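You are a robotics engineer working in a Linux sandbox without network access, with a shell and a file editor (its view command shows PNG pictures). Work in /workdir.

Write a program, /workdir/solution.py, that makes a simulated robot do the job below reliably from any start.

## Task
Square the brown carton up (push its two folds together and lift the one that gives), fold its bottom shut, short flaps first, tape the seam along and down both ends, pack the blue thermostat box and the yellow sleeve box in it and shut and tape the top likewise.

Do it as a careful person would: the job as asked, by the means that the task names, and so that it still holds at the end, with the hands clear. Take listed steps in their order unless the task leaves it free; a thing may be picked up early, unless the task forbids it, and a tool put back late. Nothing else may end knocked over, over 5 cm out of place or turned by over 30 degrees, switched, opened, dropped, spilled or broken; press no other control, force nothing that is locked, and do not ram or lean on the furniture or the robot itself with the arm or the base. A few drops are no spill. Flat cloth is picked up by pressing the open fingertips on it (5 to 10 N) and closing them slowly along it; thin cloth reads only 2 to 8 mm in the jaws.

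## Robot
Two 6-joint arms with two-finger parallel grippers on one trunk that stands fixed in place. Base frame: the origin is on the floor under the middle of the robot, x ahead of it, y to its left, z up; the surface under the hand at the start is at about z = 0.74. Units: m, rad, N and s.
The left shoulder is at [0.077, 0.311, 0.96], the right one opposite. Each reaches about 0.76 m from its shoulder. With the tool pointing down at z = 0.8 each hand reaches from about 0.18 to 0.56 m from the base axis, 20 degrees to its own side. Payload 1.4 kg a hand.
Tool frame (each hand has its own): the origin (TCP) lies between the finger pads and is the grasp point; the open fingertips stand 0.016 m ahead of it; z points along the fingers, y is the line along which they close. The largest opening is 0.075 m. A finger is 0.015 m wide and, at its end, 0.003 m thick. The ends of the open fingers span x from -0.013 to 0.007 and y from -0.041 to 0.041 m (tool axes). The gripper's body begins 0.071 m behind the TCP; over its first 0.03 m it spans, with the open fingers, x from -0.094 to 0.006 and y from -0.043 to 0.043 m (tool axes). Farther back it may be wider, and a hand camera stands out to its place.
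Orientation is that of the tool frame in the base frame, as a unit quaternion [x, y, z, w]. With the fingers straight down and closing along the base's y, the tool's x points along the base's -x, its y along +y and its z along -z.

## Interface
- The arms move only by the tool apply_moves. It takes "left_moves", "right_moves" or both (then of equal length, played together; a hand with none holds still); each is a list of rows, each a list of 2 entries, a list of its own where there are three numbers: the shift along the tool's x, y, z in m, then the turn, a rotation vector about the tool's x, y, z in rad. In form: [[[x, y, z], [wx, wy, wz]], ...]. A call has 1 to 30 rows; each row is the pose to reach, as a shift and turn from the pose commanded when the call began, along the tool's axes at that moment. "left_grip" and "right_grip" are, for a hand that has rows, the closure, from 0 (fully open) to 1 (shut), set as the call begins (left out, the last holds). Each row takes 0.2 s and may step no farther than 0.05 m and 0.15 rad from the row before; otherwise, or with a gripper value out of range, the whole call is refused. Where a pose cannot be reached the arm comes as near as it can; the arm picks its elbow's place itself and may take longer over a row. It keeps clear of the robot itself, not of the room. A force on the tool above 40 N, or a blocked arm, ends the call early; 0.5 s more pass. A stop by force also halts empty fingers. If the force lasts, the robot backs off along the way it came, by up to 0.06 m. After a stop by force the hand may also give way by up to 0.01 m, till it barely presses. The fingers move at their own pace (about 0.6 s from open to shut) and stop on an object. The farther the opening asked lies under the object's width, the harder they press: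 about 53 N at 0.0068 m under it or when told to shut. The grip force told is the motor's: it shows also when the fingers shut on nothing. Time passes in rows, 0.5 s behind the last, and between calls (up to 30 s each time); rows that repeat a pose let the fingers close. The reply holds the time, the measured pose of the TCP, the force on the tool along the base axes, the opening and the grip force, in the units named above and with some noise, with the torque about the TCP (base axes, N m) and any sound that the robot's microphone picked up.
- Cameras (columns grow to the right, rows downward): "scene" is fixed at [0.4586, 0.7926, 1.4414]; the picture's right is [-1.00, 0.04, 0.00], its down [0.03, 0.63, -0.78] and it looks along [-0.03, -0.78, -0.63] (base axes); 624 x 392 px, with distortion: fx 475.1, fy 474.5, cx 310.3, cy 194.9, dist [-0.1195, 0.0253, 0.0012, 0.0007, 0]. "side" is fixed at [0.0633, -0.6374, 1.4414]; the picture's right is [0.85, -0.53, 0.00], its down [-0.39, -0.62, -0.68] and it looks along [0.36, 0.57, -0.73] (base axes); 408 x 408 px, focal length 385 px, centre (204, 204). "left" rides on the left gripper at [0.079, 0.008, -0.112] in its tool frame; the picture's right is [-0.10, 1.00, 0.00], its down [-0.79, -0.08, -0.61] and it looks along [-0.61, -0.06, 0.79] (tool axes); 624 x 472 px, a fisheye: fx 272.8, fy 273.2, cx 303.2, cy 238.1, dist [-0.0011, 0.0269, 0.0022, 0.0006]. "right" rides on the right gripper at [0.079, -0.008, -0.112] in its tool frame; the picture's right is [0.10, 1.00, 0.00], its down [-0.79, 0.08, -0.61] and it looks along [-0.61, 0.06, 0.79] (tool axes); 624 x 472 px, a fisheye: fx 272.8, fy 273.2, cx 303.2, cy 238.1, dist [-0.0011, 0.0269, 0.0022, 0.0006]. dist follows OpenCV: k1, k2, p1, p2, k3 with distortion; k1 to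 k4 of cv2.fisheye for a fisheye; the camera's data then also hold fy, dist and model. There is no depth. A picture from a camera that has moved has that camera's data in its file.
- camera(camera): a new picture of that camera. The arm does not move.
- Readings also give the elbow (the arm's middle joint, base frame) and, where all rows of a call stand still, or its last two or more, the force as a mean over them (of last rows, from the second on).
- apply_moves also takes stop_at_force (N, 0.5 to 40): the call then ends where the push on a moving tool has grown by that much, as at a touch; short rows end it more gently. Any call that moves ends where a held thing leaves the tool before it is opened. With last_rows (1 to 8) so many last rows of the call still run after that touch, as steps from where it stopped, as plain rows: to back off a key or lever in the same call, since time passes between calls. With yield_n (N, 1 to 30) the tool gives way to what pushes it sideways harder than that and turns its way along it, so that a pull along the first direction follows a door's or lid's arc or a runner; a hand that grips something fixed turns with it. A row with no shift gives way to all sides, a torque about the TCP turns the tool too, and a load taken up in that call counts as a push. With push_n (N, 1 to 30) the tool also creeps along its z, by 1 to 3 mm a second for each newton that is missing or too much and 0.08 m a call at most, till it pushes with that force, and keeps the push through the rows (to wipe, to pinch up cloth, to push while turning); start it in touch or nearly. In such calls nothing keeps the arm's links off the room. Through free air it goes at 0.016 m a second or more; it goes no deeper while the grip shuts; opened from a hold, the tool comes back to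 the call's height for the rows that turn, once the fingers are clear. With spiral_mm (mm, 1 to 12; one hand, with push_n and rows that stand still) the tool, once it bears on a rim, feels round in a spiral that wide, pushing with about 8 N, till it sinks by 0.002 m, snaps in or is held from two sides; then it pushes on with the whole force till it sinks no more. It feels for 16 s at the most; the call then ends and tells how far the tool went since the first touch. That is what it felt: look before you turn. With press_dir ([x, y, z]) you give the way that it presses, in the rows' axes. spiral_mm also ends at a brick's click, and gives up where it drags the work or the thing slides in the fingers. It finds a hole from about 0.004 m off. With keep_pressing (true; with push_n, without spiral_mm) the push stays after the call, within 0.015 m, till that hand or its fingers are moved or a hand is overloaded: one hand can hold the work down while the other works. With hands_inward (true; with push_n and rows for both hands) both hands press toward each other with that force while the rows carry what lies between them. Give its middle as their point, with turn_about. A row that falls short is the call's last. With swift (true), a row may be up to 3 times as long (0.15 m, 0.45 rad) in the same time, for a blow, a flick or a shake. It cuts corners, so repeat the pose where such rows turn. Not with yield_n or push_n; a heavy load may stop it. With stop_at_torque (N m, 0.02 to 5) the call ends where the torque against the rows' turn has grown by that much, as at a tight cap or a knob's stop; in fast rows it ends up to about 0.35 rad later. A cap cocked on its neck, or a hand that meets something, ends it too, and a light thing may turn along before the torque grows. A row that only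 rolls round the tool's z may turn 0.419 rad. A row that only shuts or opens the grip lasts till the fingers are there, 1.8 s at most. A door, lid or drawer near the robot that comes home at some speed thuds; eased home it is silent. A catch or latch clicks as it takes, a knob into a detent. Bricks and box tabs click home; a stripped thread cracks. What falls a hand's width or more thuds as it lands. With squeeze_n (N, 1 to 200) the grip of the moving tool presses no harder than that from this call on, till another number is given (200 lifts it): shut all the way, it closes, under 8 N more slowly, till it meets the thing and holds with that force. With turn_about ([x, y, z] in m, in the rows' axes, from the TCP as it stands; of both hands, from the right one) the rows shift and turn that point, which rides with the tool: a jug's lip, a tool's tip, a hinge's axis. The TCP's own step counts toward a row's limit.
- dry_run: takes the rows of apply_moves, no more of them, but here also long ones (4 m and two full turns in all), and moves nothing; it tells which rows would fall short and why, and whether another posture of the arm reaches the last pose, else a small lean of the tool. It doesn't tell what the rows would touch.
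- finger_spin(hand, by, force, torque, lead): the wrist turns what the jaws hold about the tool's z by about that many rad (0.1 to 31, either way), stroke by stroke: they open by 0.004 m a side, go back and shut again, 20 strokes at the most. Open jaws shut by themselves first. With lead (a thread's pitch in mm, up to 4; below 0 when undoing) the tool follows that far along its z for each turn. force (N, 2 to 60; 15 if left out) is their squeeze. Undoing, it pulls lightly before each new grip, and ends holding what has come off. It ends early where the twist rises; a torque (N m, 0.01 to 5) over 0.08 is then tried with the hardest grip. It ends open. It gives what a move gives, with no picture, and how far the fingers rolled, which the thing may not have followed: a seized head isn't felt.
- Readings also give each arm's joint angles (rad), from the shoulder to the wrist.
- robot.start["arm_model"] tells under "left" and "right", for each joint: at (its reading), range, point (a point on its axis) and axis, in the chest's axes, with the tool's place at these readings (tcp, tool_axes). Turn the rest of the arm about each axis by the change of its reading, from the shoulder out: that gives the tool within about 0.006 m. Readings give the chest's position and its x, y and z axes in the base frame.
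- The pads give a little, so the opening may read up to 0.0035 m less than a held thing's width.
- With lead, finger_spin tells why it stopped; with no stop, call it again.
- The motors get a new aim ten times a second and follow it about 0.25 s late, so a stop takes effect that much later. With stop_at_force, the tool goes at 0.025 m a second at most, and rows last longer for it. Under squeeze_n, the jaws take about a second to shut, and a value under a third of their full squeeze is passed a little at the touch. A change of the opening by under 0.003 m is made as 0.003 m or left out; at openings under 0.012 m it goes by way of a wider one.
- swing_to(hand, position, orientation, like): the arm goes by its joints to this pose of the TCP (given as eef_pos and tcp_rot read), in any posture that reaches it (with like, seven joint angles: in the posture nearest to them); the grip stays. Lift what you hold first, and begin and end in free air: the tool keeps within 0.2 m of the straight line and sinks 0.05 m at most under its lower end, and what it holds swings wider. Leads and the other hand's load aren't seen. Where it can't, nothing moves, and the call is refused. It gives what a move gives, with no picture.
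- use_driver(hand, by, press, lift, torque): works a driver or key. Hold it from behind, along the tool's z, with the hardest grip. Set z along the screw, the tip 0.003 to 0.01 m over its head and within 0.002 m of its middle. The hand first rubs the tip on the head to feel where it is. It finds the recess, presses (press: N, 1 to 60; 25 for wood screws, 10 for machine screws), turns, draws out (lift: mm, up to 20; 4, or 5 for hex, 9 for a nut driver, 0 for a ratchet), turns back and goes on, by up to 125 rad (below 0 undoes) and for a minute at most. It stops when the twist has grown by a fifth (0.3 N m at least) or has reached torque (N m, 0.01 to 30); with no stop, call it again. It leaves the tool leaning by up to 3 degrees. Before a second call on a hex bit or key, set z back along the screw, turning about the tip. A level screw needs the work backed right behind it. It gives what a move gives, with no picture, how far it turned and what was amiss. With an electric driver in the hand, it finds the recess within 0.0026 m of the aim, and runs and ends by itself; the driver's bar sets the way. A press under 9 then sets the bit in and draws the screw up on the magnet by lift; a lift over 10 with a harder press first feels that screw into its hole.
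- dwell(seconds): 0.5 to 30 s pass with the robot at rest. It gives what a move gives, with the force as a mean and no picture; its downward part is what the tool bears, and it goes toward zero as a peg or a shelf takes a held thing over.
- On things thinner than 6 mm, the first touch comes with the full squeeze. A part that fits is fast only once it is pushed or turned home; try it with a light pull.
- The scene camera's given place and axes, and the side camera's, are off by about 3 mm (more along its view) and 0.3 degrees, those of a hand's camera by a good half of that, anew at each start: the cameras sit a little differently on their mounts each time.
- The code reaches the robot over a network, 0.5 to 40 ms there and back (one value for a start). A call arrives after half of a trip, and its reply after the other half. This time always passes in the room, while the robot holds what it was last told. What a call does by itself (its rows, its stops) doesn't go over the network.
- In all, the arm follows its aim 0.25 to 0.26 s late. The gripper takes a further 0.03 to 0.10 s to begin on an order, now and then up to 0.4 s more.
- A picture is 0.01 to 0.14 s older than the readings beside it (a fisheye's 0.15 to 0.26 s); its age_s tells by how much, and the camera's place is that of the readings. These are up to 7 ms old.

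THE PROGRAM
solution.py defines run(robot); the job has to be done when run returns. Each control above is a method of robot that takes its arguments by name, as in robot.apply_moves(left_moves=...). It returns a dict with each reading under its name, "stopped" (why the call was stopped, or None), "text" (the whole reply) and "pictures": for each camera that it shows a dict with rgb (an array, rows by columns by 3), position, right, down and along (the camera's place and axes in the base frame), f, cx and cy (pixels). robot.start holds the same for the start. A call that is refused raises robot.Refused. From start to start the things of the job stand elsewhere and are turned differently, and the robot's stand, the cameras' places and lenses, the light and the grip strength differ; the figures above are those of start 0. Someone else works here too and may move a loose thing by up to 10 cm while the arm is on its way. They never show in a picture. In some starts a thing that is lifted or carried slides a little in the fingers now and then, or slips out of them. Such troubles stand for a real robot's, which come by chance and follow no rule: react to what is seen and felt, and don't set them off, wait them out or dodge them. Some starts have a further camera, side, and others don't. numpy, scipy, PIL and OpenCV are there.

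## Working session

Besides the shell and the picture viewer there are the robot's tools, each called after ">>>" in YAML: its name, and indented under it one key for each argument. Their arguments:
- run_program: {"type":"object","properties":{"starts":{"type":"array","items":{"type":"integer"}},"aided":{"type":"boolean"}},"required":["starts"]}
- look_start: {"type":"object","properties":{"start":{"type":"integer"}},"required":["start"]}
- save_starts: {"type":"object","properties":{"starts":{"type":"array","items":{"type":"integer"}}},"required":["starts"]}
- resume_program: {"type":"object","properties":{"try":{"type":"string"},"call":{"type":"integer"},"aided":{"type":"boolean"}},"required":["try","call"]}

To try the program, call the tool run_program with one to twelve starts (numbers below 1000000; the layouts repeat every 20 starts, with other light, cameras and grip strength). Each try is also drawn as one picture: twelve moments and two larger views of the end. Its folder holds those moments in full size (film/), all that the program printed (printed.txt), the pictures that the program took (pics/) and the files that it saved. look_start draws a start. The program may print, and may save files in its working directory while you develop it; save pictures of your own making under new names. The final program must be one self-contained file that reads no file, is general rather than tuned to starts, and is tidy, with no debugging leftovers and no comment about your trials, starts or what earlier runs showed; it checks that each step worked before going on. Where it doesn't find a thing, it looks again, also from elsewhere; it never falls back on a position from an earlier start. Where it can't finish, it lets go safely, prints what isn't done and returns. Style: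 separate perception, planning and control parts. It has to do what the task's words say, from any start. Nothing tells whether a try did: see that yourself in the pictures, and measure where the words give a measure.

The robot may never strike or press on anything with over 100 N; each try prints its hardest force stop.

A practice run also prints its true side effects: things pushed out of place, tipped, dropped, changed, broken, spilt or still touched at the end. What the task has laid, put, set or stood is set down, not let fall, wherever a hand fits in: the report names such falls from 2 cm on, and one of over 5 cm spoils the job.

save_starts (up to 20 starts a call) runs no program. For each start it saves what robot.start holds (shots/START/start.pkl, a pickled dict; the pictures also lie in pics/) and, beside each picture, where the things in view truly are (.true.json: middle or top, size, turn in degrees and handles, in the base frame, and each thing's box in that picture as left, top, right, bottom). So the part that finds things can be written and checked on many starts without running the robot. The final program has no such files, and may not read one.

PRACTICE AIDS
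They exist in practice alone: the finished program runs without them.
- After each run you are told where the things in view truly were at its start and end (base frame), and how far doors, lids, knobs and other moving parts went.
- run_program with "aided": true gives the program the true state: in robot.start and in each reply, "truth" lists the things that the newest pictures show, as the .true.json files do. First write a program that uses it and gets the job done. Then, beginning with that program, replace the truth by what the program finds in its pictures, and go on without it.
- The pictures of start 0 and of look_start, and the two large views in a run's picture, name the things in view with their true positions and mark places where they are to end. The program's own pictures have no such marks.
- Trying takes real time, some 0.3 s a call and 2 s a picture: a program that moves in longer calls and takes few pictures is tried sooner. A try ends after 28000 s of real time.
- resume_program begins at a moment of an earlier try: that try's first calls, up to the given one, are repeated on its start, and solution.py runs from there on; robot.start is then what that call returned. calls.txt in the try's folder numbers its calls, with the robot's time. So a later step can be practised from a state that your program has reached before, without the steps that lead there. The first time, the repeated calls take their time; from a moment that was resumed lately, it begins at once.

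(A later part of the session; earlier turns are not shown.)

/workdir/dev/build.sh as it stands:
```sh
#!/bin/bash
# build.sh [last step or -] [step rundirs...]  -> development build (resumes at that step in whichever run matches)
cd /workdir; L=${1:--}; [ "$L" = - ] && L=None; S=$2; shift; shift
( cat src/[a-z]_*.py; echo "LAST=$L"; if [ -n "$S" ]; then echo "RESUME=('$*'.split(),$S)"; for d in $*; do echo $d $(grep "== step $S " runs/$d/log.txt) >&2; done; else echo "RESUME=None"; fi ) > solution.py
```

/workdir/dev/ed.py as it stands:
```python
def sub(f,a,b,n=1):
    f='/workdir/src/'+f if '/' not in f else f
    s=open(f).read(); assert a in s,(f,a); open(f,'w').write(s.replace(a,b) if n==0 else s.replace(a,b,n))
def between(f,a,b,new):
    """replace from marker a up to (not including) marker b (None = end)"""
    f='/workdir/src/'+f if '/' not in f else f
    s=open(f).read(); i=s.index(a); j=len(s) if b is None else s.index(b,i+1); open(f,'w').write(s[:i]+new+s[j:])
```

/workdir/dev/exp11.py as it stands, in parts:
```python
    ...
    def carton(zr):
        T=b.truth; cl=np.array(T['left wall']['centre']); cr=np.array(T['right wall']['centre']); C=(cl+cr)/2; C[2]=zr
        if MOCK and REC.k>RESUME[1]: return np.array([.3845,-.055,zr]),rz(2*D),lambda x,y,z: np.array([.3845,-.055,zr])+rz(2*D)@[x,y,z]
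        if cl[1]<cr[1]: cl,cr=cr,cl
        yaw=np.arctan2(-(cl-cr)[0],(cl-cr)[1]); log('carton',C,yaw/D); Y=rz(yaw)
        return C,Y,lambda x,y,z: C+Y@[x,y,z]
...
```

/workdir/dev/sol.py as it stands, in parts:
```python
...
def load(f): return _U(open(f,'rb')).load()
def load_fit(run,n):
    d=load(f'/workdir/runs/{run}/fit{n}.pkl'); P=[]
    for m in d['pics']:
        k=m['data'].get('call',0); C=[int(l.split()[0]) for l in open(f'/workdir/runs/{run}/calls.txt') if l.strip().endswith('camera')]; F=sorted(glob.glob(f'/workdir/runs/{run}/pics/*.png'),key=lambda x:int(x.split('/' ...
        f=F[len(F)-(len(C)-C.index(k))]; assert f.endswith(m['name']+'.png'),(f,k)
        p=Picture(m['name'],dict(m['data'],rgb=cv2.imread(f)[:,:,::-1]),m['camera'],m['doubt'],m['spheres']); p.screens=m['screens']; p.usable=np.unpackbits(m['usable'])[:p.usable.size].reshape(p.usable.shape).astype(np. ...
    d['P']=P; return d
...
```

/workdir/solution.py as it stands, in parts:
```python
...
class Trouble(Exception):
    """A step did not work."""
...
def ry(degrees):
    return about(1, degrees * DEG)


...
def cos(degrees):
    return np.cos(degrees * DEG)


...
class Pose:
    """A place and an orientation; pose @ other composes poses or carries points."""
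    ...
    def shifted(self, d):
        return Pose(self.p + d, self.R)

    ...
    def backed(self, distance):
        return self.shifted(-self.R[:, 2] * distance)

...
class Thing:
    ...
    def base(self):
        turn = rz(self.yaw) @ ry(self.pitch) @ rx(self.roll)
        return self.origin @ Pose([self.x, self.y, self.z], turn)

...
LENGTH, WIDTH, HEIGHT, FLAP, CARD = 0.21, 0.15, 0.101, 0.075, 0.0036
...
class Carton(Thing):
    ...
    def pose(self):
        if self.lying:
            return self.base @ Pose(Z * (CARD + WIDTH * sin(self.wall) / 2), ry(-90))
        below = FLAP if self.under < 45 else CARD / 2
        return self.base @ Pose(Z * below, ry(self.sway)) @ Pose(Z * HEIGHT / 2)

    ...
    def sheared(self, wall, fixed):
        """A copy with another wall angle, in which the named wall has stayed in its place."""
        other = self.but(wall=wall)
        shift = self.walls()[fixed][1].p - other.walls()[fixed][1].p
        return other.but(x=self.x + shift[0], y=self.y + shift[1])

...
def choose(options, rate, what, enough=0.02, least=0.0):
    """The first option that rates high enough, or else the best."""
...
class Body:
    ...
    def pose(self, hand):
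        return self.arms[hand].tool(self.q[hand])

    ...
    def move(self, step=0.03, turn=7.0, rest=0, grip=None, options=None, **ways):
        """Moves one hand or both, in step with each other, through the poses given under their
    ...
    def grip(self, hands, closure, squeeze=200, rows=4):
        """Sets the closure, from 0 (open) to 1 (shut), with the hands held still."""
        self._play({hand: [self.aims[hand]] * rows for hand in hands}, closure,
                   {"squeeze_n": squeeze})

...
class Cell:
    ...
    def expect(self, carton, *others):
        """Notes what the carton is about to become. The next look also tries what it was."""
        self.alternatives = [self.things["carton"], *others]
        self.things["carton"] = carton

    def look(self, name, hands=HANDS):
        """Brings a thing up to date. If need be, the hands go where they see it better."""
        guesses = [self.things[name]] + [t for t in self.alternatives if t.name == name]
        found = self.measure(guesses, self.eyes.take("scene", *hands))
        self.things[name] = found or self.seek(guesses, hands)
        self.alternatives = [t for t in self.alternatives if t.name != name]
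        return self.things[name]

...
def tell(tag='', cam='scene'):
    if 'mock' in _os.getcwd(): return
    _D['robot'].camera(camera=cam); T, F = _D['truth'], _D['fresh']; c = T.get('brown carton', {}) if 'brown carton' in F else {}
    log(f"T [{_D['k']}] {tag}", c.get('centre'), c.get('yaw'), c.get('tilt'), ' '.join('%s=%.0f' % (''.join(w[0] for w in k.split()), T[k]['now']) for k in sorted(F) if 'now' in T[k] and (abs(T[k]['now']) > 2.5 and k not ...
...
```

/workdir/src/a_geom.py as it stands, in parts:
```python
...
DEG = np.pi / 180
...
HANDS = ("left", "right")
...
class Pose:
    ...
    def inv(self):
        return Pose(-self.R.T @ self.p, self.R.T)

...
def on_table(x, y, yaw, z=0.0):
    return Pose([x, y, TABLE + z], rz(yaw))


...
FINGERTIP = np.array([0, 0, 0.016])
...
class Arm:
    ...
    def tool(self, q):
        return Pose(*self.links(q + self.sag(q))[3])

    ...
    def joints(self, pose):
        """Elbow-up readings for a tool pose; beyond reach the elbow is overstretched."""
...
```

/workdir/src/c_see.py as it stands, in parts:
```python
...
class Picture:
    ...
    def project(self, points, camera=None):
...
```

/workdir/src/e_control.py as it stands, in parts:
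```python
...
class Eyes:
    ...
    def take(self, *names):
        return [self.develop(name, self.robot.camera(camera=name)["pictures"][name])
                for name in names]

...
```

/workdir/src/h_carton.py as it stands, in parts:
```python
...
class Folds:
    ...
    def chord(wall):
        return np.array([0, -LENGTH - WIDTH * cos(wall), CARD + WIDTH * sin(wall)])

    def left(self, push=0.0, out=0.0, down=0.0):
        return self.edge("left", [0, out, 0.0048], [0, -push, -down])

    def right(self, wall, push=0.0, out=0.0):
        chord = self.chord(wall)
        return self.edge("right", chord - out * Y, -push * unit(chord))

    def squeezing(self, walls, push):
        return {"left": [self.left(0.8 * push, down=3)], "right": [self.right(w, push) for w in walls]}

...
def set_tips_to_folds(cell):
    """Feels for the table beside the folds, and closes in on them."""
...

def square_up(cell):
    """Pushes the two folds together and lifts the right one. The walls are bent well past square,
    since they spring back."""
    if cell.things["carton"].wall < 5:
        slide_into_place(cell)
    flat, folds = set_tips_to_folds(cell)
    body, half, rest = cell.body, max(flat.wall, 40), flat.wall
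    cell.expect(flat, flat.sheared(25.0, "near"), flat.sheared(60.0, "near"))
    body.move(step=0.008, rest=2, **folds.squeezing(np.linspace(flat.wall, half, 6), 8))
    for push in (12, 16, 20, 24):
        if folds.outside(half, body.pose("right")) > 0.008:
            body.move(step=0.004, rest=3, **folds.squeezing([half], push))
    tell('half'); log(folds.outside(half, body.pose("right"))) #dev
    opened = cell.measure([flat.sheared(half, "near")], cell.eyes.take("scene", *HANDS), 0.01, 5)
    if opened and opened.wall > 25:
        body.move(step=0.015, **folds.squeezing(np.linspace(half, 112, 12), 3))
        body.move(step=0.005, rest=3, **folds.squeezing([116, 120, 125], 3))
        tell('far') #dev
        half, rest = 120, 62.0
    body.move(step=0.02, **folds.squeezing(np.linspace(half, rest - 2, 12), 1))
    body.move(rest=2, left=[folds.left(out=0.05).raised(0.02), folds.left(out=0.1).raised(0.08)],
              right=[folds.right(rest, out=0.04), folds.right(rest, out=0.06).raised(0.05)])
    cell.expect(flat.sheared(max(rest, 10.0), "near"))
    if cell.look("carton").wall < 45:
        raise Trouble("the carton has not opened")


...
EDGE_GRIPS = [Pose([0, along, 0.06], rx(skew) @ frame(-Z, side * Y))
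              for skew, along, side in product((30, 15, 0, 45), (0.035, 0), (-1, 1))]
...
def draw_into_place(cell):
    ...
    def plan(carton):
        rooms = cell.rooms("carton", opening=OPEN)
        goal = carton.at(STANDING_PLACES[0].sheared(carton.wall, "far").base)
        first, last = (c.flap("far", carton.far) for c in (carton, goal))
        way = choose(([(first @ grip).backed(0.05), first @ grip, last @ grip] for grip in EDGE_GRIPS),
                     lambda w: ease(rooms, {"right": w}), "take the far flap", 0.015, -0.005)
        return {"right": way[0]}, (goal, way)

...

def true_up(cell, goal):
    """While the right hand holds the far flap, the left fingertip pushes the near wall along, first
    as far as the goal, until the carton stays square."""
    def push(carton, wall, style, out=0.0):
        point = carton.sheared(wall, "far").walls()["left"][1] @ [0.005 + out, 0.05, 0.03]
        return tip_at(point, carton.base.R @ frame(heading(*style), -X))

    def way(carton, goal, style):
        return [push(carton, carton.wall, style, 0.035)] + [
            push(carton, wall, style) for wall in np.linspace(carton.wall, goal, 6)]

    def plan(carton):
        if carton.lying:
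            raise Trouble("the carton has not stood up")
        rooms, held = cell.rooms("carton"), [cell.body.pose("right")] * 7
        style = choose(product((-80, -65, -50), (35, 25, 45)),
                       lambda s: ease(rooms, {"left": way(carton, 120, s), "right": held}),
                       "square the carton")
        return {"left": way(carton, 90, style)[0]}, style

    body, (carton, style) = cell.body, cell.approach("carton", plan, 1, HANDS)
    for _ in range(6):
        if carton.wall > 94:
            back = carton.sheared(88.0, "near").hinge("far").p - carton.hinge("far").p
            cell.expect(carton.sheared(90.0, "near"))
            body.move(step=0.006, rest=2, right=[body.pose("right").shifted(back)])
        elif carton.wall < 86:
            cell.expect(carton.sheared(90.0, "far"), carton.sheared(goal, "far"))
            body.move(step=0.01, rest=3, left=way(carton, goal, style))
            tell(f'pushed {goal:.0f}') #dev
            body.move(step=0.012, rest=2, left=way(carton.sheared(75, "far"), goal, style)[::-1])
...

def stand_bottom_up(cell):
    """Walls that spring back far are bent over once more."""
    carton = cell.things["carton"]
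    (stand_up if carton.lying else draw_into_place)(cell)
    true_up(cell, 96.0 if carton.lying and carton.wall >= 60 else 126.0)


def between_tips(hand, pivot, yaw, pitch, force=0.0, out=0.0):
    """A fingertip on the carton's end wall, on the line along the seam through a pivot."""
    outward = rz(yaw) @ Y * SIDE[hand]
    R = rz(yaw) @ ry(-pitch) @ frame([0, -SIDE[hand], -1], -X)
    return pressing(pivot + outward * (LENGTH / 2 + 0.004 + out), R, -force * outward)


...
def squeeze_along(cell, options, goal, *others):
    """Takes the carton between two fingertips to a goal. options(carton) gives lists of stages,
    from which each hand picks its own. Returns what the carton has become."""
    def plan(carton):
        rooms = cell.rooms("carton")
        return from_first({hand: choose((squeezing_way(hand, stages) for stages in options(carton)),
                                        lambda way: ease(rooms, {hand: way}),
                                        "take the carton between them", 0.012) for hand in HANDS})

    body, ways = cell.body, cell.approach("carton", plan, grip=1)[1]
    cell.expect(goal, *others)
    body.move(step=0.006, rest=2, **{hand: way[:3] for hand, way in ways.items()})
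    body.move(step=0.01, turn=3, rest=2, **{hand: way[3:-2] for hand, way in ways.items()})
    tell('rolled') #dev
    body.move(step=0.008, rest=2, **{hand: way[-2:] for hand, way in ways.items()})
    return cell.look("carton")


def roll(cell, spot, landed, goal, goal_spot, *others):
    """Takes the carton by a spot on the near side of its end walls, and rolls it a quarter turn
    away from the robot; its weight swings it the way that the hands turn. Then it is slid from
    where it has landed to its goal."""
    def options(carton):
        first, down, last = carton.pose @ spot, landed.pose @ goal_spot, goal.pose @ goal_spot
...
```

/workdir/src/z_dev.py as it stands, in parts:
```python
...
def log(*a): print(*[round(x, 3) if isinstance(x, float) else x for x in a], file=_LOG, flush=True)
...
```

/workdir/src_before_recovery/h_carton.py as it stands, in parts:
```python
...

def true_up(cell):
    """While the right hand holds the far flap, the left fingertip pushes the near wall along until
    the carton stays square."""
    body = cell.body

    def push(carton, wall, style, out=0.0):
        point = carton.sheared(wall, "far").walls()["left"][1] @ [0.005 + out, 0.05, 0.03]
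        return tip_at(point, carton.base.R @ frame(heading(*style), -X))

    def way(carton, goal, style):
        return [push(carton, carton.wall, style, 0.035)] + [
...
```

```bash
cd /workdir && for r in 2 3; do W=190 dev/lg 070_start$r 5 | grep -B2 -A13 '^lag'; done; ls runs/070_start2/pics | wc -l; dev/sp <<'E'
def pic(run,k):
    C=[int(l.split()[0]) for l in open(f'/workdir/runs/{run}/calls.txt') if l.strip().endswith('camera')]; F=sorted(glob.glob(f'/workdir/runs/{run}/pics/*.png'),key=lambda x:int(x.split('/')[-1].split('_')[0]))
    return F[len(F)-(len(C)-C.index(k))]
ims=[]
for run,ks in (('070_start2',(119,123)),('070_start3',(90,94))):
    a=cv2.imread(pic(run,ks[0])); b=cv2.imread(pic(run,ks[1]))
    ims.append(np.hstack([cv2.resize(a[90:290,180:440],None,fx=2,fy=2),cv2.resize(b[110:243,210:400],None,fx=3,fy=400/133)]))
cv2.imwrite('/workdir/v/a.png',np.vstack(ims))
E
cat >> dev/sol.py <<'E'
def pic(run,k):
    C=[int(l.split()[0]) for l in open(f'/workdir/runs/{run}/calls.txt') if l.strip().endswith('camera')]; F=sorted(glob.glob(f'/workdir/runs/{run}/pics/*.png'),key=lambda x:int(x.split('/')[-1].split('_')[0]))
    return F[len(F)-(len(C)-C.index(k))]
E
```

```text
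# [111] fit21 carton q=0.99 sc37/37 le65/65 ri73/74 x=0.434 y=-0.154 yaw=-17 sd2.1  n[-1  1  0] f[-2  1  0] l[-1  1  0] r[-2  2  0] | 
 [112] t=182 l [0.493 0.05  0.747] e[-1.  1.  1.] 0.6d F[-5.  2.  2.] w0.000 r [ 0.37  -0.356  0.755] e[ 0. -1.  6.] 0.9d F[-4. -6. 11.] w0.000
lag {'left': -0.0046245341244287586, 'right': 0.0011982007897718416}
 [113] t=184 l [0.49  0.038 0.747] e[1. 1. 7.] 1.5d F[5. 4. 6.] w0.000 r [ 0.372 -0.345  0.76 ] e[-1.  1.  1.] 0.7d F[ 3. -4. -2.] w0.000
 [114] t=186 l [0.485 0.029 0.747] e[5. 5. 4.] 0.8d F[-3. 10.  6.] w0.000 r [ 0.374 -0.334  0.76 ] e[ -1. -10.  -7.] 3.4d F[  0. -11.  -0.] w0.000
 [115] t=190 l [0.484 0.03  0.747] e[ 8. 10.  3.] 1.7d F[ 5. 15.  8.] w0.000 r [ 0.384 -0.32   0.834] e[ -0. -31. -21.] 10.7d F[ -5. -19.   2.] w0.000
 [116] t=192 l [0.482 0.027 0.747] e[12. 13. -2.] 3.5d F[ 8. 16.  7.] w0.000 r [ 0.385 -0.304  0.847] e[  1. -21. -11.] 7.2d F[ -2. -19.  10.] w0.000
T [117] half [0.459, -0.081, 0.742] -106.0 0 lw=37 rw=37
-0.001
# [120] fit22 carton q=0.87 sc33/34 le63/71 ri67/82 x=0.438 y=-0.139 yaw=-17 wall=36 sd2.0  n[-4  0  0] f[-4 -1 -2] l[-4  0 -1] r[-4  0 -1] | lw=37
 [121] t=198 l [0.485 0.032 0.746] e[1. 1. 8.] 1.2d F[4. 6. 5.] w0.000 r [ 0.431 -0.15   0.884] e[ -4. -11.  -6.] 3.0d F[ -9. -11.   3.] w0.000
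 [122] t=200 l [0.486 0.035 0.746] e[2. 5. 7.] 1.7d F[ 4. 12.  5.] w0.000 r [ 0.43  -0.145  0.848] e[-13. -34. -27.] 11.7d F[-10. -20.   2.] w0.000
T [123] far [0.463, -0.076, 0.752] -107.0 4 lw=115 rw=115
 [124] t=204 l [0.487 0.036 0.746] e[0. 1. 9.] 1.8d F[6. 7. 8.] w0.000 r [ 0.399 -0.266  0.884] e[ 1. -1.  0.] 0.5d F[-2.  1.  1.] w0.000
 [125] t=205 l [0.518 0.128 0.825] e[-1.  0. -2.] 0.4d F[-4.  0.  0.] w0.000 r [ 0.38  -0.319  0.935] e[-1.  0. -2.] 0.5d F[ 2.  1. -2.] w0.000
# [128] fit23 carton q=0.93 sc45/45 le73/83 ri75/80 x=0.453 y=-0.114 yaw=-17 wall=57 sd1.8  n[3 2 0] f[3 3 1] l[3 2 1] r[2 3 1] | lw=57
# [83] fit16 carton q=0.98 sc47/47 le65/67 ri70/71 x=0.425 y=-0.157 yaw=-15 sd2.2  n[-3  1  0] f[-4  1  0] l[-2  1  0] r[-4  2  0] | 
 [84] t=139 l [0.478 0.05  0.75 ] e[1. 1. 3.] 0.4d F[2. 2. 3.] w0.000 r [ 0.37  -0.362  0.752] e[-0. -1.  3.] 0.2d F[-2. -3.  8.] w0.000
lag {'left': -0.0022769039545926795, 'right': -0.0018046137905566306}
 [85] t=141 l [0.476 0.038 0.749] e[3. 1. 8.] 1.4d F[3. 5. 7.] w0.000 r [ 0.372 -0.351  0.756] e[-1. -0. -1.] 0.7d F[ 2. -2. -2.] w0.000
 [86] t=143 l [0.47  0.029 0.749] e[7. 4. 5.] 1.1d F[ 0. 10.  7.] w0.000 r [ 0.374 -0.339  0.757] e[ -1. -11.  -7.] 3.4d F[  1. -11.   0.] w0.000
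 [87] t=147 l [0.468 0.027 0.749] e[7. 6. 3.] 1.4d F[ 6. 11.  6.] w0.000 r [ 0.381 -0.312  0.84 ] e[ -2. -18. -12.] 5.9d F[ -1. -15.   5.] w0.000
T [88] half [0.445, -0.086, 0.742] -105.0 0 lw=36 rw=36
0.002
# [91] fit17 carton q=0.88 sc43/43 le68/73 ri62/80 x=0.425 y=-0.143 yaw=-16 wall=35 sd1.9  n[-4  2  0] f[-4  0 -3] l[-4  1 -1] r[-4  2 -1] | lw=36
 [92] t=152 l [0.469 0.03  0.748] e[ 2. -1.  8.] 1.6d F[-3.  5.  7.] w0.000 r [ 0.426 -0.14   0.892] e[-1.  3.  5.] 1.6d F[-3. -0.  2.] w0.000
 [93] t=155 l [0.469 0.03  0.748] e[ 2. -1.  8.] 1.6d F[-4.  5.  7.] w0.000 r [ 0.431 -0.116  0.871] e[-2. -2.  1.] 0.5d F[-4. -4.  3.] w0.000
T [94] far [0.443, -0.099, 0.749] -106.0 4 lw=134 rw=134
 [95] t=158 l [0.469 0.03  0.749] e[ 1. -4. 10.] 2.4d F[-1.  3.  6.] w0.000 r [ 0.395 -0.262  0.891] e[ 1.  8. 10.] 3.0d F[-3.  0.  7.] w0.000
 [96] t=160 l [0.497 0.128 0.827] e[-1. -1. -2.] 0.5d F[-1. -1. -2.] w0.000 r [ 0.38  -0.323  0.933] e[-0.  2. -0.] 0.6d F[-0.  0. -2.] w0.000
# [99] fit18 carton q=0.93 sc44/44 le84/94 ri73/77 x=0.433 y=-0.129 yaw=-17 wall=65 sd2.0  n[-2 -1  0] f[-3 -1  0] l[-1 -1  0] r[-3 -1  0] | lw=65
== step 6 stand_bottom_up at call 99 t=160 real=154
204
```

View /workdir/v/a.png

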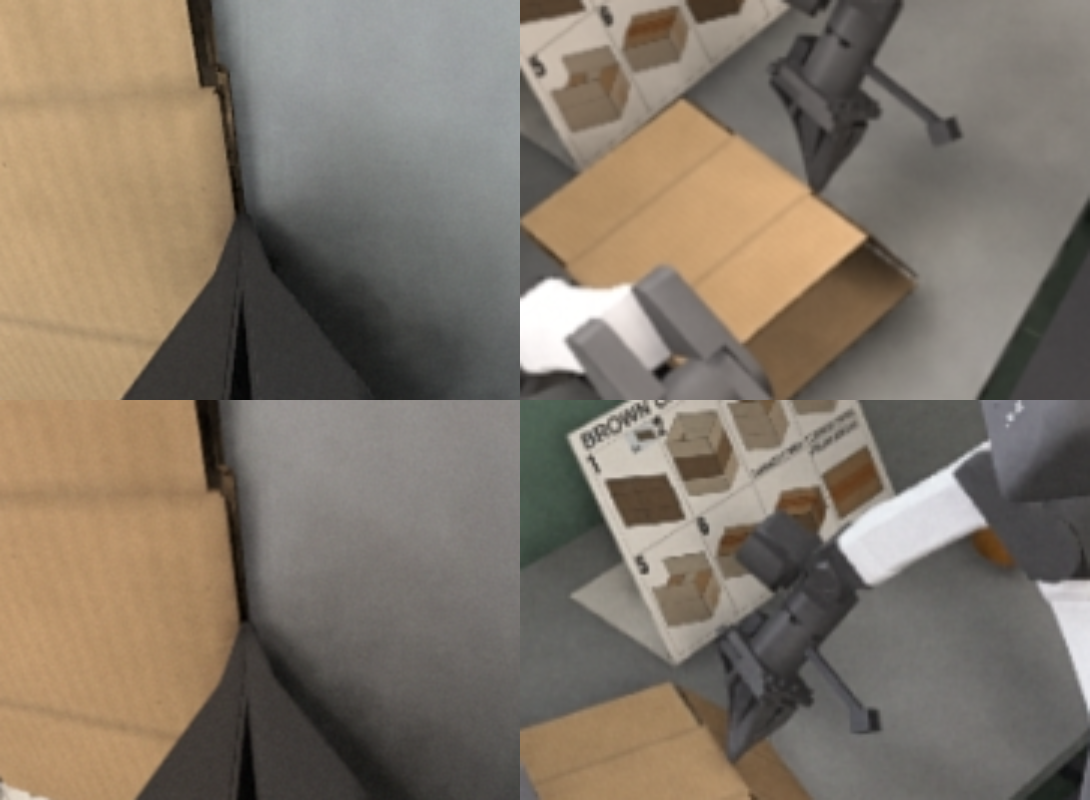

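```bash
cd /workdir && dev/sp <<'E'
ims=[]
for run,k,n,mv,tr in (('070_start2',123,22,122,(.463,-.076,-17,115)),('070_start3',94,17,93,(.443,-.099,-16,134))):
    cell=load(f'/workdir/runs/{run}/step6.pkl')[0]; d=load_fit(run,n); p=d['P'][0]; im=cv2.resize(cv2.imread(pic(run,k)),None,fx=3,fy=3,interpolation=cv2.INTER_CUBIC)
    J=[np.array(l.split(),float) for l in open(f'/workdir/runs/{run}/joints.txt')]
    for j in J:
        if mv-8<=j[0]<=mv:
            h=HANDS[int(j[1])]; T=cell.body.arms[h].tool(j[9:15]); tip=T@FINGERTIP; print(run,int(j[0]),h,np.round((on_table(*tr[:3]).inv()@tip)*1e3),np.round(on_table(*tr[:3]).R.T@T.R[:,2],2),np.round((j[9:15]-j[3:9])/DEG,1))
            if j[0]==mv: cv2.circle(im,tuple((p.project(tip)*3+1).astype(int)),4,(0,255,0),-1)
    ims.append(im[200:750,500:1300])
cv2.imwrite('/workdir/v/a.png',np.hstack(ims))
E
```

```text
070_start2 114 left [-8. 94. -3.] [ 0.12 -0.79 -0.6 ] [-0.7 -0.6  0.   0.  -0.  -0.2]
070_start2 114 right [  -9. -261.    9.] [ 0.06  0.72 -0.69] [-0.5 -0.  -0.  -0.7  2.9 -1.3]
070_start2 115 left [-9. 95. -3.] [ 0.12 -0.79 -0.6 ] [-1.1 -0.6  0.   0.3  0.8 -0.4]
070_start2 115 right [  -3. -247.   82.] [ 0.07  0.63 -0.78] [-1.1  0.  -0.2 -1.7  9.5 -3.9]
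070_start2 116 left [-10.  91.  -3.] [ 0.11 -0.79 -0.6 ] [-1.4 -0.7  0.1  0.3  2.8 -1. ]
070_start2 116 right [  -6. -230.   95.] [ 0.06  0.69 -0.72] [-1.  -0.4 -0.5 -0.7  6.4 -2.4]
070_start2 121 left [-8. 97. -3.] [ 0.12 -0.79 -0.6 ] [-0.4 -0.5 -0.1  0.4 -1.3  0.1]
070_start2 121 right [ -8. -70. 132.] [ 0.06  0.66 -0.75] [-0.6 -0.2 -0.1  2.9  2.2 -2. ]
070_start2 122 left [ -8. 101.  -4.] [ 0.13 -0.8  -0.59] [-0.9 -0.5  0.1  0.4 -1.7 -0.4]
070_start2 122 right [-10. -67.  94.] [ 0.07  0.54 -0.84] [-1.1  0.2 -0.1  8.2  9.1 -5.1]
070_start3 85 left [ -4. 128.  -0.] [ 0.16 -0.78 -0.6 ] [-0.5 -0.4 -0.4  0.3 -1.4 -0.1]
070_start3 85 right [   2. -251.    4.] [ 0.04  0.7  -0.71] [ 0.2 -0.1 -0.   0.2  0.5 -0.4]
070_start3 86 left [ -7. 117.  -0.] [ 0.15 -0.79 -0.59] [-0.7 -0.5 -0.3 -0.1 -0.2 -0. ]
070_start3 86 right [   0. -238.    6.] [ 0.03  0.72 -0.7 ] [-0.5  0.1 -0.4 -0.5  3.2 -1.2]
070_start3 87 left [ -9. 115.  -0.] [ 0.14 -0.79 -0.59] [-0.8 -0.6 -0.  -0.2  0.6 -0.2]
070_start3 87 right [  -0. -211.   89.] [ 0.04  0.68 -0.73] [-1.  -0.1 -0.1 -0.5  5.5 -2.1]
070_start3 92 left [ -8. 118.  -1.] [ 0.15 -0.79 -0.59] [-0.3 -0.5 -0.  -0.2 -1.5  0.3]
070_start3 92 right [ -5. -32. 141.] [ 0.03  0.72 -0.69] [-0.1 -0.3  0.1 -0.2 -1.5  0.3]
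070_start3 93 left [ -8. 118.  -1.] [ 0.15 -0.79 -0.59] [-0.3 -0.5 -0.  -0.2 -1.5  0.3]
070_start3 93 right [ -6.  -8. 120.] [ 0.03  0.7  -0.71] [-0.3 -0.3  0.2  0.7 -0.4 -0.6]
```

View /workdir/v/a.png

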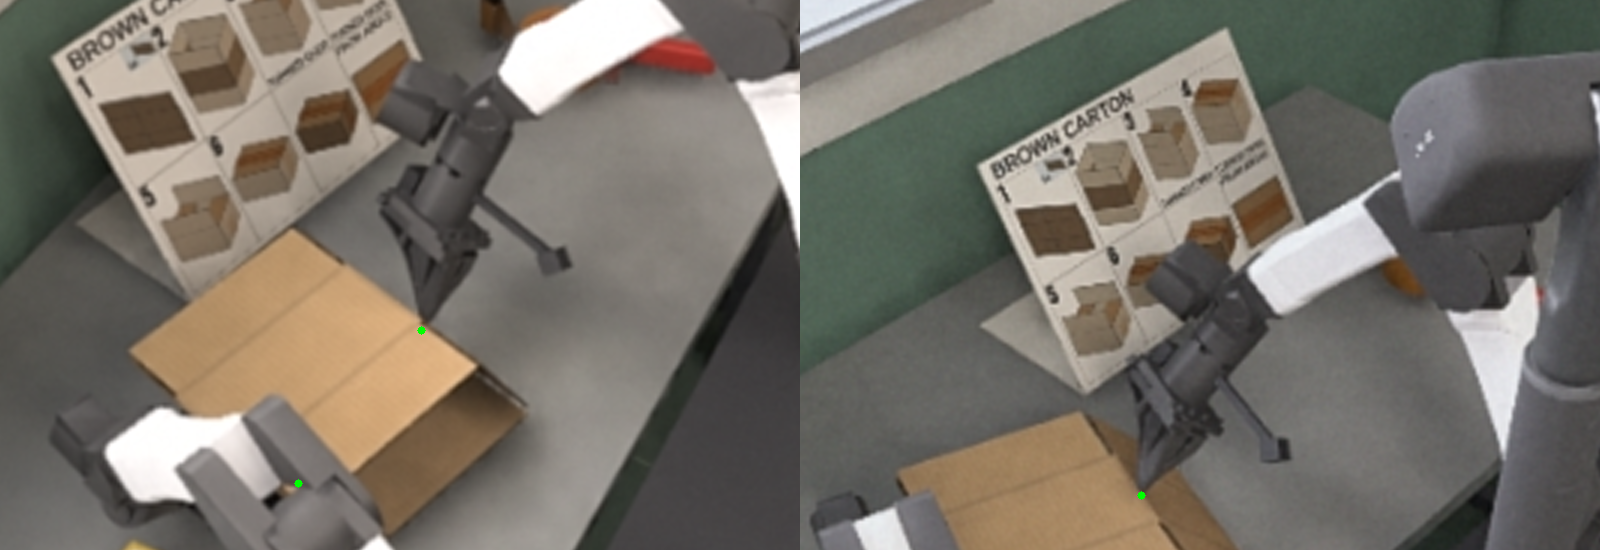

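```bash
cd /workdir && python3 - <<'E'
exec(open('dev/ed.py').read())
f='h_carton.py'
sub(f,'''def square_up(cell):
    """Pushes''','''def bend_walls(cell):
    """Pushes''')
sub(f,'''    if cell.look("carton").wall < 45:
        raise Trouble("the carton has not opened")
''','''    return cell.look("carton")


def square_up(cell):
    """Walls that spring back far have not been bent enough to stay square."""
    if not any(bend_walls(cell).wall > wanted for wanted in (60, 59, 54)):
        raise Trouble("the carton has not opened")
''')
sub(f,'''def true_up(cell, goal):
    """While the right hand holds the far flap, the left fingertip pushes the near wall along, first
    as far as the goal, until the carton stays square."""''','''def true_up(cell):
    """While the right hand holds the far flap, the left fingertip pushes the near wall along until
    the carton stays square."""''')
sub(f,'way(carton, 120, s)','way(carton, 110, s)')
between(f,'    for _ in range(6):\n        if carton.wall > 94','        else:\n            break','''    for goal in (96.0, 100.0, 108.0, 116.0):
        if carton.wall > 95:
            back = carton.base.R[:, 1] * WIDTH * cos(carton.wall)
            cell.expect(carton.sheared(90.0, "near"))
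            body.move(step=0.006, rest=2, right=[body.pose("right").shifted(back)])
        elif carton.wall < 86:
            cell.expect(carton.sheared(90.0, "far"))
            body.move(step=0.01, rest=3, left=way(carton, goal, style))
            tell(f'pushed {goal:.0f}') #dev
            body.move(step=0.012, rest=2, left=way(carton.sheared(75, "far"), goal, style)[::-1])
''')
between(f,'def stand_bottom_up','def between_tips','''def stand_bottom_up(cell):
    (stand_up if cell.things["carton"].lying else draw_into_place)(cell)
    true_up(cell)


''')
sub(f,'''        way = choose(([(first @ grip).backed(0.05), first @ grip, last @ grip] for grip in EDGE_GRIPS),
''','''        grips = [Pose(grip.p, ry(-lean) @ grip.R) for lean in (0, 12) for grip in EDGE_GRIPS]
        way = choose(([(first @ grip).backed(0.05), first @ grip, last @ grip] for grip in grips),
''')
E
dev/build.sh -; OMP_NUM_THREADS=1 python3 dev/mock3.py 0; cat > src/x_exp.py <<'E'
E
rm src/x_exp.py; dev/build.sh 9 6 070_start2; sed -i 's/^LAST=9/STEPS[6]=lambda c:(square_up(c),stand_bottom_up(c))\nLAST=9/' solution.py
```

```text
start 0 188 calls 579 s robot 14 s cpu {'margin': (0.1, 144), 'fixed': (0.012, 106, 'left'), 'arms': (0.005, 75)}070_start2 == step 6 stand_bottom_up at call 128 t=205 real=201
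```

>>> resume_program:
  try: "070_start2"
  call: 128
  aided: true

```text
start 2: the program ran to its end; ended at 390 s after 125 calls; force stops 0; side effects: none; picture: runs/072_start2/film.png
truly, at the start (base frame, m): brown carton middle [0.476, -0.274, 0.742], turned -94.0 degrees; blue thermostat box middle [0.399, -0.067, 0.76], turned 34.0 degrees; brown carton inside top [0.432, -0.271, 0.818], turned -94.0 degrees; yellow sleeve box middle [0.58, 0.017, 0.76], turned 80.0 degrees; brown carton left bottom flap middle [0.393, -0.239, 0.748], turned to 0.0 degrees (shut 90.0, open 0.0); brown carton front bottom flap middle [0.387, -0.268, 0.742], turned to 0.0 degrees (shut 90.0, open 0.0); brown carton back bottom flap middle [0.378, -0.418, 0.751], turned to 0.0 degrees (shut 90.0, open 0.0); brown carton left wall middle [0.478, -0.244, 0.748], turned to 2.0 degrees (shut 90.0, open 0.0); brown carton back wall middle [0.466, -0.424, 0.751], turned to 178.0 degrees (shut 90.0, open 0.0); brown carton left top flap middle [0.563, -0.249, 0.748], turned to 0.0 degrees (shut 90.0, open 0.0); brown carton front top flap middle [0.565, -0.28, 0.742], turned to 0.0 degrees (shut 90.0, open 0.0); brown carton back top flap middle [0.555, -0.429, 0.751], turned to 0.0 degrees (shut 90.0, open 0.0)
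truly, at the end (base frame, m): brown carton middle [0.314, -0.123, 0.742], turned -76.0 degrees; blue thermostat box middle [0.336, 0.205, 0.76], turned 0.0 degrees; brown carton inside top [0.27, -0.134, 0.818], turned -76.0 degrees; yellow sleeve box middle [0.496, 0.205, 0.76], turned 1.0 degrees; brown carton back top flap middle [0.426, -0.207, 0.857], turned to -11.6 degrees (shut 90.0, open 0.0); brown carton back wall middle [0.34, -0.229, 0.849], turned to 136.5 degrees (shut 90.0, open 0.0); brown carton right top flap middle [0.435, -0.258, 0.794], turned to 1.1 degrees (shut 90.0, open 0.0); brown carton back bottom flap middle [0.255, -0.25, 0.857], turned to -12.7 degrees (shut 90.0, open 0.0); brown carton right bottom flap middle [0.27, -0.297, 0.797], turned to 7.2 degrees (shut 90.0, open 0.0); brown carton left top flap middle [0.383, -0.051, 0.797], turned to -1.2 degrees (shut 90.0, open 0.0); brown carton front top flap middle [0.4, -0.101, 0.745], turned to 4.4 degrees (shut 90.0, open 0.0); brown carton left wall middle [0.301, -0.073, 0.797], turned to 43.5 degrees (shut 90.0, open 0.0); brown carton left bottom flap middle [0.219, -0.094, 0.796], turned to 0.7 degrees (shut 90.0, open 0.0); brown carton front bottom flap middle [0.227, -0.145, 0.742], turned to 0.4 degrees (shut 90.0, open 0.0); leaflet middle [0.756, -0.336, 0.873], turned -101.0 degrees
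truly, parts that move: brown carton left bottom flap turns from 90 (shut) to 0 (open) degrees: 0 at the start, 0 to 0.7 on the way, 0.7 at the end; brown carton front bottom flap turns from 90 (shut) to 0 (open) degrees: 0 at the start, 0 to 0.4 on the way, 0.4 at the end; brown carton back bottom flap turns from 90 (shut) to 0 (open) degrees: 0 at the start, -27.6 to 11.1 on the way, -12.7 at the end; brown carton left wall turns from 90 (shut) to 0 (open) degrees: 2 at the start, 2 to 113.8 on the way, 43.5 at the end; brown carton back wall turns from 90 (shut) to 0 (open) degrees: 178 at the start, 66.3 to 178 on the way, 136.5 at the end; brown carton left top flap turns from 90 (shut) to 0 (open) degrees: 0 at the start, -5.4 to 1.4 on the way, -1.2 at the end; brown carton front top flap turns from 90 (shut) to 0 (open) degrees: 0 at the start, 0 to 17 on the way, 4.4 at the end; brown carton back top flap turns from 90 (shut) to 0 (open) degrees: 0 at the start, -27.6 to 0 on the way, -11.6 at the end
failed in crease_short_flaps Trouble('the carton is not to be seen')
```

```bash
cd /workdir && W=170 dev/lg 072_start2 6 '^T|^#|!!|TEXT|==|lean|\] t=.* l .* r ' | head -70
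```

```text
== step 6 <lambda> at call 129 t=0 real=1
# [134] fit1 carton q=0.97 sc35/35 le72/77 ri76/77 x=0.450 y=-0.116 yaw=-17 wall=57 sd1.9  n[0 1 0] f[0 0 0] l[-1  0  0] r[0 0 0] | lw=57
 [135] t=214 l [0.498 0.056 0.748] e[-1.  1.  1.] 0.5d F[-6.  2.  1.] w0.000 r [ 0.397 -0.285  0.755] e[-1.  0.  6.] 1.5d F[-4. -7. 11.] w0.000
 [136] t=221 l [0.495 0.045 0.747] e[0. 1. 7.] 1.4d F[7. 4. 4.] w0.000 r [ 0.4   -0.275  0.879] e[-0.  1. -0.] 0.5d F[-0. -1. -0.] w0.000
 [137] t=222 l [0.495 0.045 0.747] e[0. 1. 7.] 1.4d F[7. 4. 3.] w0.000 r [ 0.4   -0.275  0.879] e[-0.  1.  0.] 0.5d F[-1. -0. -2.] w0.000
 [138] t=223 l [0.488 0.032 0.747] e[3. 2. 5.] 0.7d F[-4.  4.  5.] w0.000 r [ 0.403 -0.261  0.88 ] e[ 0. -2. -1.] 1.0d F[ 2. -2. -0.] w0.000
 [139] t=226 l [0.485 0.029 0.746] e[3. 2. 3.] 1.0d F[5. 3. 2.] w0.000 r [ 0.401 -0.258  0.879] e[-1. -2. -2.] 0.9d F[-1. -2. -2.] w0.000
T [140] half [0.459, -0.083, 0.742] -107.0 0 lw=63 rw=63
# [143] fit2 carton q=0.94 sc35/35 le46/52 ri81/85 x=0.448 y=-0.118 yaw=-17 wall=62 sd2.5  n[-1 -1  0] f[-1 -3 -1] l[ 0 -2  0] r[-2 -1 -1] | lw=63
 [144] t=229 l [0.489 0.037 0.746] e[-1.  0.  7.] 2.0d F[2. 7. 3.] w0.000 r [ 0.437 -0.147  0.882] e[ -5. -13.  -9.] 4.4d F[ -7. -14.   4.] w0.000
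 [145] t=232 l [0.491 0.042 0.746] e[1. 5. 7.] 2.0d F[ 2. 14.  5.] w0.000 r [ 0.435 -0.142  0.846] e[-14. -37. -29.] 12.4d F[ -8. -22.   4.] w0.000
T [146] far [0.467, -0.069, 0.755] -106.0 6 lw=114 rw=114
 [147] t=235 l [0.491 0.042 0.745] e[-1.  1.  9.] 2.0d F[-0.  7.  7.] w0.000 r [ 0.405 -0.26   0.884] e[ 1. -0. -1.] 0.6d F[-4.  2.  1.] w0.000
 [148] t=237 l [0.523 0.133 0.828] e[-2. -1.  0.] 0.3d F[-6. -0.  0.] w0.000 r [ 0.389 -0.314  0.936] e[ 0. -0. -1.] 0.4d F[ 1.  1. -2.] w0.000
# [151] fit3 carton q=0.95 sc47/47 le71/79 ri76/78 x=0.456 y=-0.104 yaw=-18 wall=61 sd1.9  n[3 1 0] f[3 4 1] l[3 2 1] r[3 2 0] | lw=60
# [154] fit4 carton q=0.99 sc42/42 ri82/83 x=0.453 y=-0.105 yaw=-18 wall=61 sd2.6  n[0 0 0] f[1 4 2] l[1 2 1] r[0 2 0] | lw=60
T [160] stood [0.316, 0.013, 0.866] -82.0 90 bbf=11 lw=52 rbf=-4 rw=52
# [164] fit5 carton q=0.80 sc29/41 le95/99 ri104/145 x=0.380 y=-0.027 yaw=9 near=-1 left=-1 far=-6 right=-4 sway=-0 wall=54 sd1.9  n[ 0  1 -1] f[0 0 0] l[-1  0  0] r[ 0  
# [168] fit6 carton q=0.81 sc28/39 le111/122 ri107/144 x=0.381 y=-0.026 yaw=9 near=-0 left=-1 far=-5 right=-4 sway=-0 wall=54 sd1.9  n[ 0  1 -1] f[1 1 0] l[0 1 0] r[ 0  1
T [170] pushed 96 [0.298, -0.092, 0.866] -82.0 90 bbf=11 lw=93 rw=93
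# [174] fit7 carton q=0.91 sc24/34 le110/114 ri135/147 x=0.373 y=-0.076 yaw=9 near=-1 left=-1 far=9 right=-6 sway=-0 wall=92 sd1.8  n[-1  2 -1] f[0 0 0] l[-1  1 -1] r[ 0 
T [177] free [0.287, -0.084, 0.866] -73.0 90 lw=77 rw=77
== step 7 crease_short_flaps at call 177 t=276 real=86
# [182] fit8 carton q=0.83 sc13/14 le93/129 ri100/105 x=0.365 y=-0.080 yaw=17 near=1 left=-2 far=-0 right=-3 sway=0 wall=76 sd1.8  n[ 2 -1  0] f[ 2 -1 -1] l[ 1 -1 -1] r[3
# [187] fit9 carton q=0.88 sc18/18 le56/69 ri82/90 x=0.366 y=-0.080 yaw=17 near=4 left=-0 far=-1 right=-5 sway=0 wall=76 sd2.5  n[ 2 -1  0] f[ 2 -1 -1] l[ 2 -1 -1] r[3 0 
!! retry the carton has not stayed square
# [195] fit10 carton q=0.80 sc38/50 ri111/137 x=0.361 y=-0.074 yaw=17 near=-3 left=-2 far=0 right=-4 sway=0 wall=75 sd3.4  n[-3  6  0] f[-2  4 -1] l[-3  5 -1] r[-1  6  0]
!! retry the far flap is not between the fingers
lean right [ 0.432 -0.082  1.063] 0.0 5.002
# [208] fit11 carton q=0.02 sc1/41 le0/0 ri0/16 x=0.237 y=-0.046 yaw=5 near=-3 left=-2 far=-3 right=-4 sway=1 wall=77 sd20.0  r[-89 256  24] r[-161  307  -99] r[-73 211  
# [214] fit12 carton q=0.23 le11/103 ri53/155 sc7/37 si3/23 x=0.348 y=-0.095 yaw=1 near=-3 left=3 far=-13 right=-5 sway=11 wall=98 sd4.9  r[-24 -66   8] r[-91  67 -23] f[
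# [220] fit13 carton q=0.09 le2/52 ri12/98 le5/70 ri0/33 sc11/31 si0/44 x=0.396 y=-0.236 yaw=22 near=1 left=7 far=-5 right=2 sway=2 wall=93 sd4.7  l[90 32 14] l[   8   45
# [226] fit14 carton q=0.09 le6/56 ri4/98 le11/61 ri0/11 le3/68 ri4/114 sc10/37 si4/27 x=0.497 y=-0.274 yaw=-47 near=-6 left=-7 far=-4 right=-4 sway=-4 wall=78 sd3.4  n[-
!! retry the carton is not to be seen
# [233] fit15 carton q=0.02 sc1/42 le0/0 ri0/14 x=0.219 y=-0.053 yaw=4 near=-3 left=-2 far=1 right=-4 sway=-0 wall=75 sd20.0  r[-89 275  39] r[-151  281 -100] r[-50 219  
# [239] fit16 carton q=0.05 le6/92 ri2/128 sc5/46 si2/28 x=0.340 y=-0.075 yaw=5 near=-5 left=-2 far=-15 right=-4 sway=2 wall=95 sd7.9  r[-22 -42  20] r[-101   73  -43] f[
   TEXT ['stopped in row 8 (right hand): the held thing left the tool; the commanded pose is now the measured one']
# [244] fit17 carton q=0.13 le4/68 ri5/127 le11/68 sc10/29 si11/30 x=0.356 y=-0.171 yaw=-14 near=-2 left=1 far=2 right=-2 sway=4 wall=73 sd4.1  n[ 2  3 64] r[-37 -28 -11]
# [250] fit18 carton q=0.15 le2/52 ri33/121 le11/67 le15/74 ri5/135 sc7/41 si4/26 x=0.376 y=-0.203 yaw=9 near=-2 left=13 far=10 right=-3 sway=-2 wall=85 sd2.7  l[ 44  25 
!! retry the carton is not to be seen
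!! Trouble('the carton is not to be seen') 
```

```bash
cd /workdir && cat > src/x_exp.py <<'E'
def stand_bottom_up(cell):
    flat, folds = set_tips_to_folds(cell); body = cell.body
    for w in (70, 85, 95, 100, 105, 110, 115, 120):
        body.move(step=0.01, rest=2, **folds.squeezing([w], 3)); tell(f'w{w}'); log('   tip', np.round((folds.front.inv() @ body.pose('right') @ FINGERTIP - folds.chord(w)) * 1e3))
    cell.eyes.take('left', 'right', 'side')
    body.move(step=0.005, rest=2, left=[folds.left(out=0.05)]); tell('out')
    body.move(step=0.005, rest=2, right=[folds.right(w, 3) for w in (125, 130)]); tell('130')
E
dev/build.sh 7 6 070_start2; rm src/x_exp.py
```

```text
070_start2 == step 6 stand_bottom_up at call 128 t=205 real=201
```

>>> resume_program:
  try: "070_start2"
  call: 128
  aided: true

```text
start 2: the program ran to its end; ended at 241 s after 36 calls; force stops 0; side effects: carton right is still touched; carton left is still touched; picture: runs/073_start2/film.png
truly, at the start (base frame, m): brown carton middle [0.476, -0.274, 0.742], turned -94.0 degrees; blue thermostat box middle [0.399, -0.067, 0.76], turned 34.0 degrees; brown carton inside top [0.432, -0.271, 0.818], turned -94.0 degrees; yellow sleeve box middle [0.58, 0.017, 0.76], turned 80.0 degrees; brown carton left bottom flap middle [0.393, -0.239, 0.748], turned to 0.0 degrees (shut 90.0, open 0.0); brown carton front bottom flap middle [0.387, -0.268, 0.742], turned to 0.0 degrees (shut 90.0, open 0.0); brown carton back bottom flap middle [0.378, -0.418, 0.751], turned to 0.0 degrees (shut 90.0, open 0.0); brown carton left wall middle [0.478, -0.244, 0.748], turned to 2.0 degrees (shut 90.0, open 0.0); brown carton back wall middle [0.466, -0.424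, 0.751], turned to 178.0 degrees (shut 90.0, open 0.0); brown carton left top flap middle [0.563, -0.249, 0.748], turned to 0.0 degrees (shut 90.0, open 0.0); brown carton front top flap middle [0.565, -0.28, 0.742], turned to 0.0 degrees (shut 90.0, open 0.0); brown carton back top flap middle [0.555, -0.429, 0.751], turned to 0.0 degrees (shut 90.0, open 0.0)
truly, at the end (base frame, m): brown carton middle [0.479, -0.031, 0.744], turned -107.0 degrees; blue thermostat box middle [0.336, 0.205, 0.76], turned 0.0 degrees; yellow sleeve box middle [0.496, 0.205, 0.76], turned 1.0 degrees; brown carton right wall middle [0.458, -0.103, 0.813], turned to 115.5 degrees (shut 90.0, open 0.0); brown carton left wall middle [0.52, 0.101, 0.814], turned to 115.5 degrees (shut 90.0, open 0.0); brown carton right bottom flap middle [0.377, -0.078, 0.814], turned to -0.0 degrees (shut 90.0, open 0.0); brown carton left bottom flap middle [0.439, 0.126, 0.815], turned to 0.0 degrees (shut 90.0, open 0.0); brown carton right top flap middle [0.539, -0.128, 0.812], turned to -0.0 degrees (shut 90.0, open 0.0); brown carton left top flap middle [0.601, 0.076, 0.813], turned to 0.5 degrees (shut 90.0, open 0.0); brown carton back wall middle [0.499, 0.029, 0.883], turned to 64.5 degrees (shut 90.0, open 0.0); brown carton front bottom flap middle [0.394, -0.005, 0.745], turned to 0.1 degrees (shut 90.0, open 0.0); brown carton back bottom flap middle [0.414, 0.055, 0.884], turned to 0.0 degrees (shut 90.0, open 0.0); brown carton back top flap middle [0.584, 0.003, 0.882], turned to 0.0 degrees (shut 90.0, open 0.0); leaflet middle [0.756, -0.336, 0.873], turned -101.0 degrees
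truly, parts that move: brown carton left bottom flap turns from 90 (shut) to 0 (open) degrees: 0 at the start, 0 to 0 on the way, 0 at the end; brown carton front bottom flap turns from 90 (shut) to 0 (open) degrees: 0 at the start, 0 to 0.1 on the way, 0.1 at the end; brown carton back bottom flap turns from 90 (shut) to 0 (open) degrees: 0 at the start, 0 to 0 on the way, 0 at the end; brown carton left wall turns from 90 (shut) to 0 (open) degrees: 2 at the start, 2 to 115.5 on the way, 115.5 at the end; brown carton back wall turns from 90 (shut) to 0 (open) degrees: 178 at the start, 64.5 to 178 on the way, 64.5 at the end; brown carton left top flap turns from 90 (shut) to 0 (open) degrees: 0 at the start, 0 to 0.5 on the way, 0.5 at the end; brown carton front top flap turns from 90 (shut) to 0 (open) degrees: 0 at the start, 0 to 0.6 on the way, 0.6 at the end; brown carton back top flap turns from 90 (shut) to 0 (open) degrees: 0 at the start, 0 to 0 on the way, 0 at the end
```

```bash
cd /workdir && W=170 dev/lg 073_start2 6 '^T|tip|!!|TEXT|lean|\] t=.* r ' | tail -30; ls runs/073_start2/pics | tail -9
```

```text
 [136] t=221 l [0.495 0.045 0.746] e[1. 1. 6.] 1.0d F[-2.  5.  6.] w0.000 r [ 0.4   -0.276  0.88 ] e[0. 1. 0.] 0.5d F[ 3. -2.  0.] w0.000
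 [137] t=222 l [0.495 0.045 0.746] e[1. 1. 6.] 1.0d F[-2.  5.  6.] w0.000 r [ 0.4   -0.276  0.88 ] e[0. 1. 0.] 0.5d F[ 4. -2. -0.] w0.000
 [138] t=224 l [0.487 0.032 0.746] e[3. 1. 4.] 0.6d F[-4.  4.  5.] w0.000 r [ 0.402 -0.261  0.88 ] e[ 0. -2. -1.] 0.9d F[-5.  1.  1.] w0.000
 [139] t=225 l [0.489 0.034 0.746] e[-1. -3.  7.] 1.6d F[-2.  0.  4.] w0.000 r [ 0.41  -0.235  0.894] e[-1. -0. -2.] 0.5d F[ 2. -2. -1.] w0.000
T [140] w70 [0.46, -0.081, 0.743] -107.0 1 lw=73 rw=73
   tip [-2.  1. -2.]
 [141] t=227 l [0.489 0.034 0.746] e[-1. -3.  7.] 1.6d F[-0.  1.  5.] w0.000 r [ 0.421 -0.2    0.901] e[-2. -0. -2.] 0.7d F[-2. -2. -1.] w0.000
T [142] w85 [0.46, -0.081, 0.743] -108.0 1 lw=88 rw=88
   tip [-3. -0. -3.]
 [143] t=229 l [0.489 0.034 0.746] e[-1. -3.  7.] 1.6d F[-1. -1.  4.] w0.000 r [ 0.428 -0.175  0.902] e[-1. -0. -0.] 0.5d F[-5. -1.  1.] w0.000
T [144] w95 [0.461, -0.081, 0.757] -107.0 7 lw=93 rw=93
   tip [-3. -1. -3.]
 [145] t=230 l [0.489 0.034 0.746] e[-1. -3.  7.] 1.6d F[-1.  0.  4.] w0.000 r [ 0.431 -0.163  0.9  ] e[-2. -0.  0.] 0.5d F[-4. -0.  1.] w0.000
T [146] w100 [0.463, -0.079, 0.771] -106.0 15 lw=93 rw=93
   tip [-3. -2. -3.]
 [147] t=231 l [0.489 0.034 0.746] e[-1. -3.  7.] 1.6d F[-1.  0.  4.] w0.000 r [ 0.435 -0.152  0.896] e[-2. -2. -1.] 0.7d F[-6. -3.  1.] w0.000
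T [148] w105 [0.465, -0.076, 0.783] -106.0 21 lw=97 rw=97
   tip [-3. -3. -4.]
 [149] t=233 l [0.489 0.036 0.746] e[ 0. -1.  7.] 1.6d F[0. 5. 5.] w0.000 r [ 0.436 -0.149  0.887] e[ -4. -10.  -6.] 2.9d F[ -3. -10.   4.] w0.000
T [150] w110 [0.467, -0.074, 0.778] -105.0 18 lw=100 rw=100
   tip [ -3. -12. -10.]
 [151] t=234 l [0.491 0.039 0.746] e[1. 2. 7.] 1.6d F[1. 8. 5.] w0.000 r [ 0.437 -0.146  0.874] e[ -6. -19. -14.] 6.1d F[ -7. -16.   4.] w0.000
T [152] w115 [0.468, -0.072, 0.771] -105.0 15 lw=104 rw=104
   tip [ -3. -22. -18.]
 [153] t=235 l [0.492 0.041 0.746] e[2. 4. 7.] 1.6d F[ 2. 12.  3.] w0.000 r [ 0.437 -0.145  0.861] e[-10. -29. -22.] 9.5d F[ -7. -20.   4.] w0.000
T [154] w120 [0.469, -0.07, 0.764] -105.0 10 lw=109 rw=109
   tip [ -3. -33. -26.]
T [159] out [0.479, -0.031, 0.744] -107.0 1 lw=102 rw=102
 [160] t=241 r [ 0.451 -0.098  0.865] e[-2. -1. -1.] 0.7d F[-4. -2.  1.] w0.000
T [161] 130 [0.479, -0.031, 0.744] -107.0 1 lw=116 rw=116
187_scene.png
189_scene.json
189_scene.png
190_scene.json
190_scene.png
191_left.json
191_left.png
192_right.json
192_right.png
```

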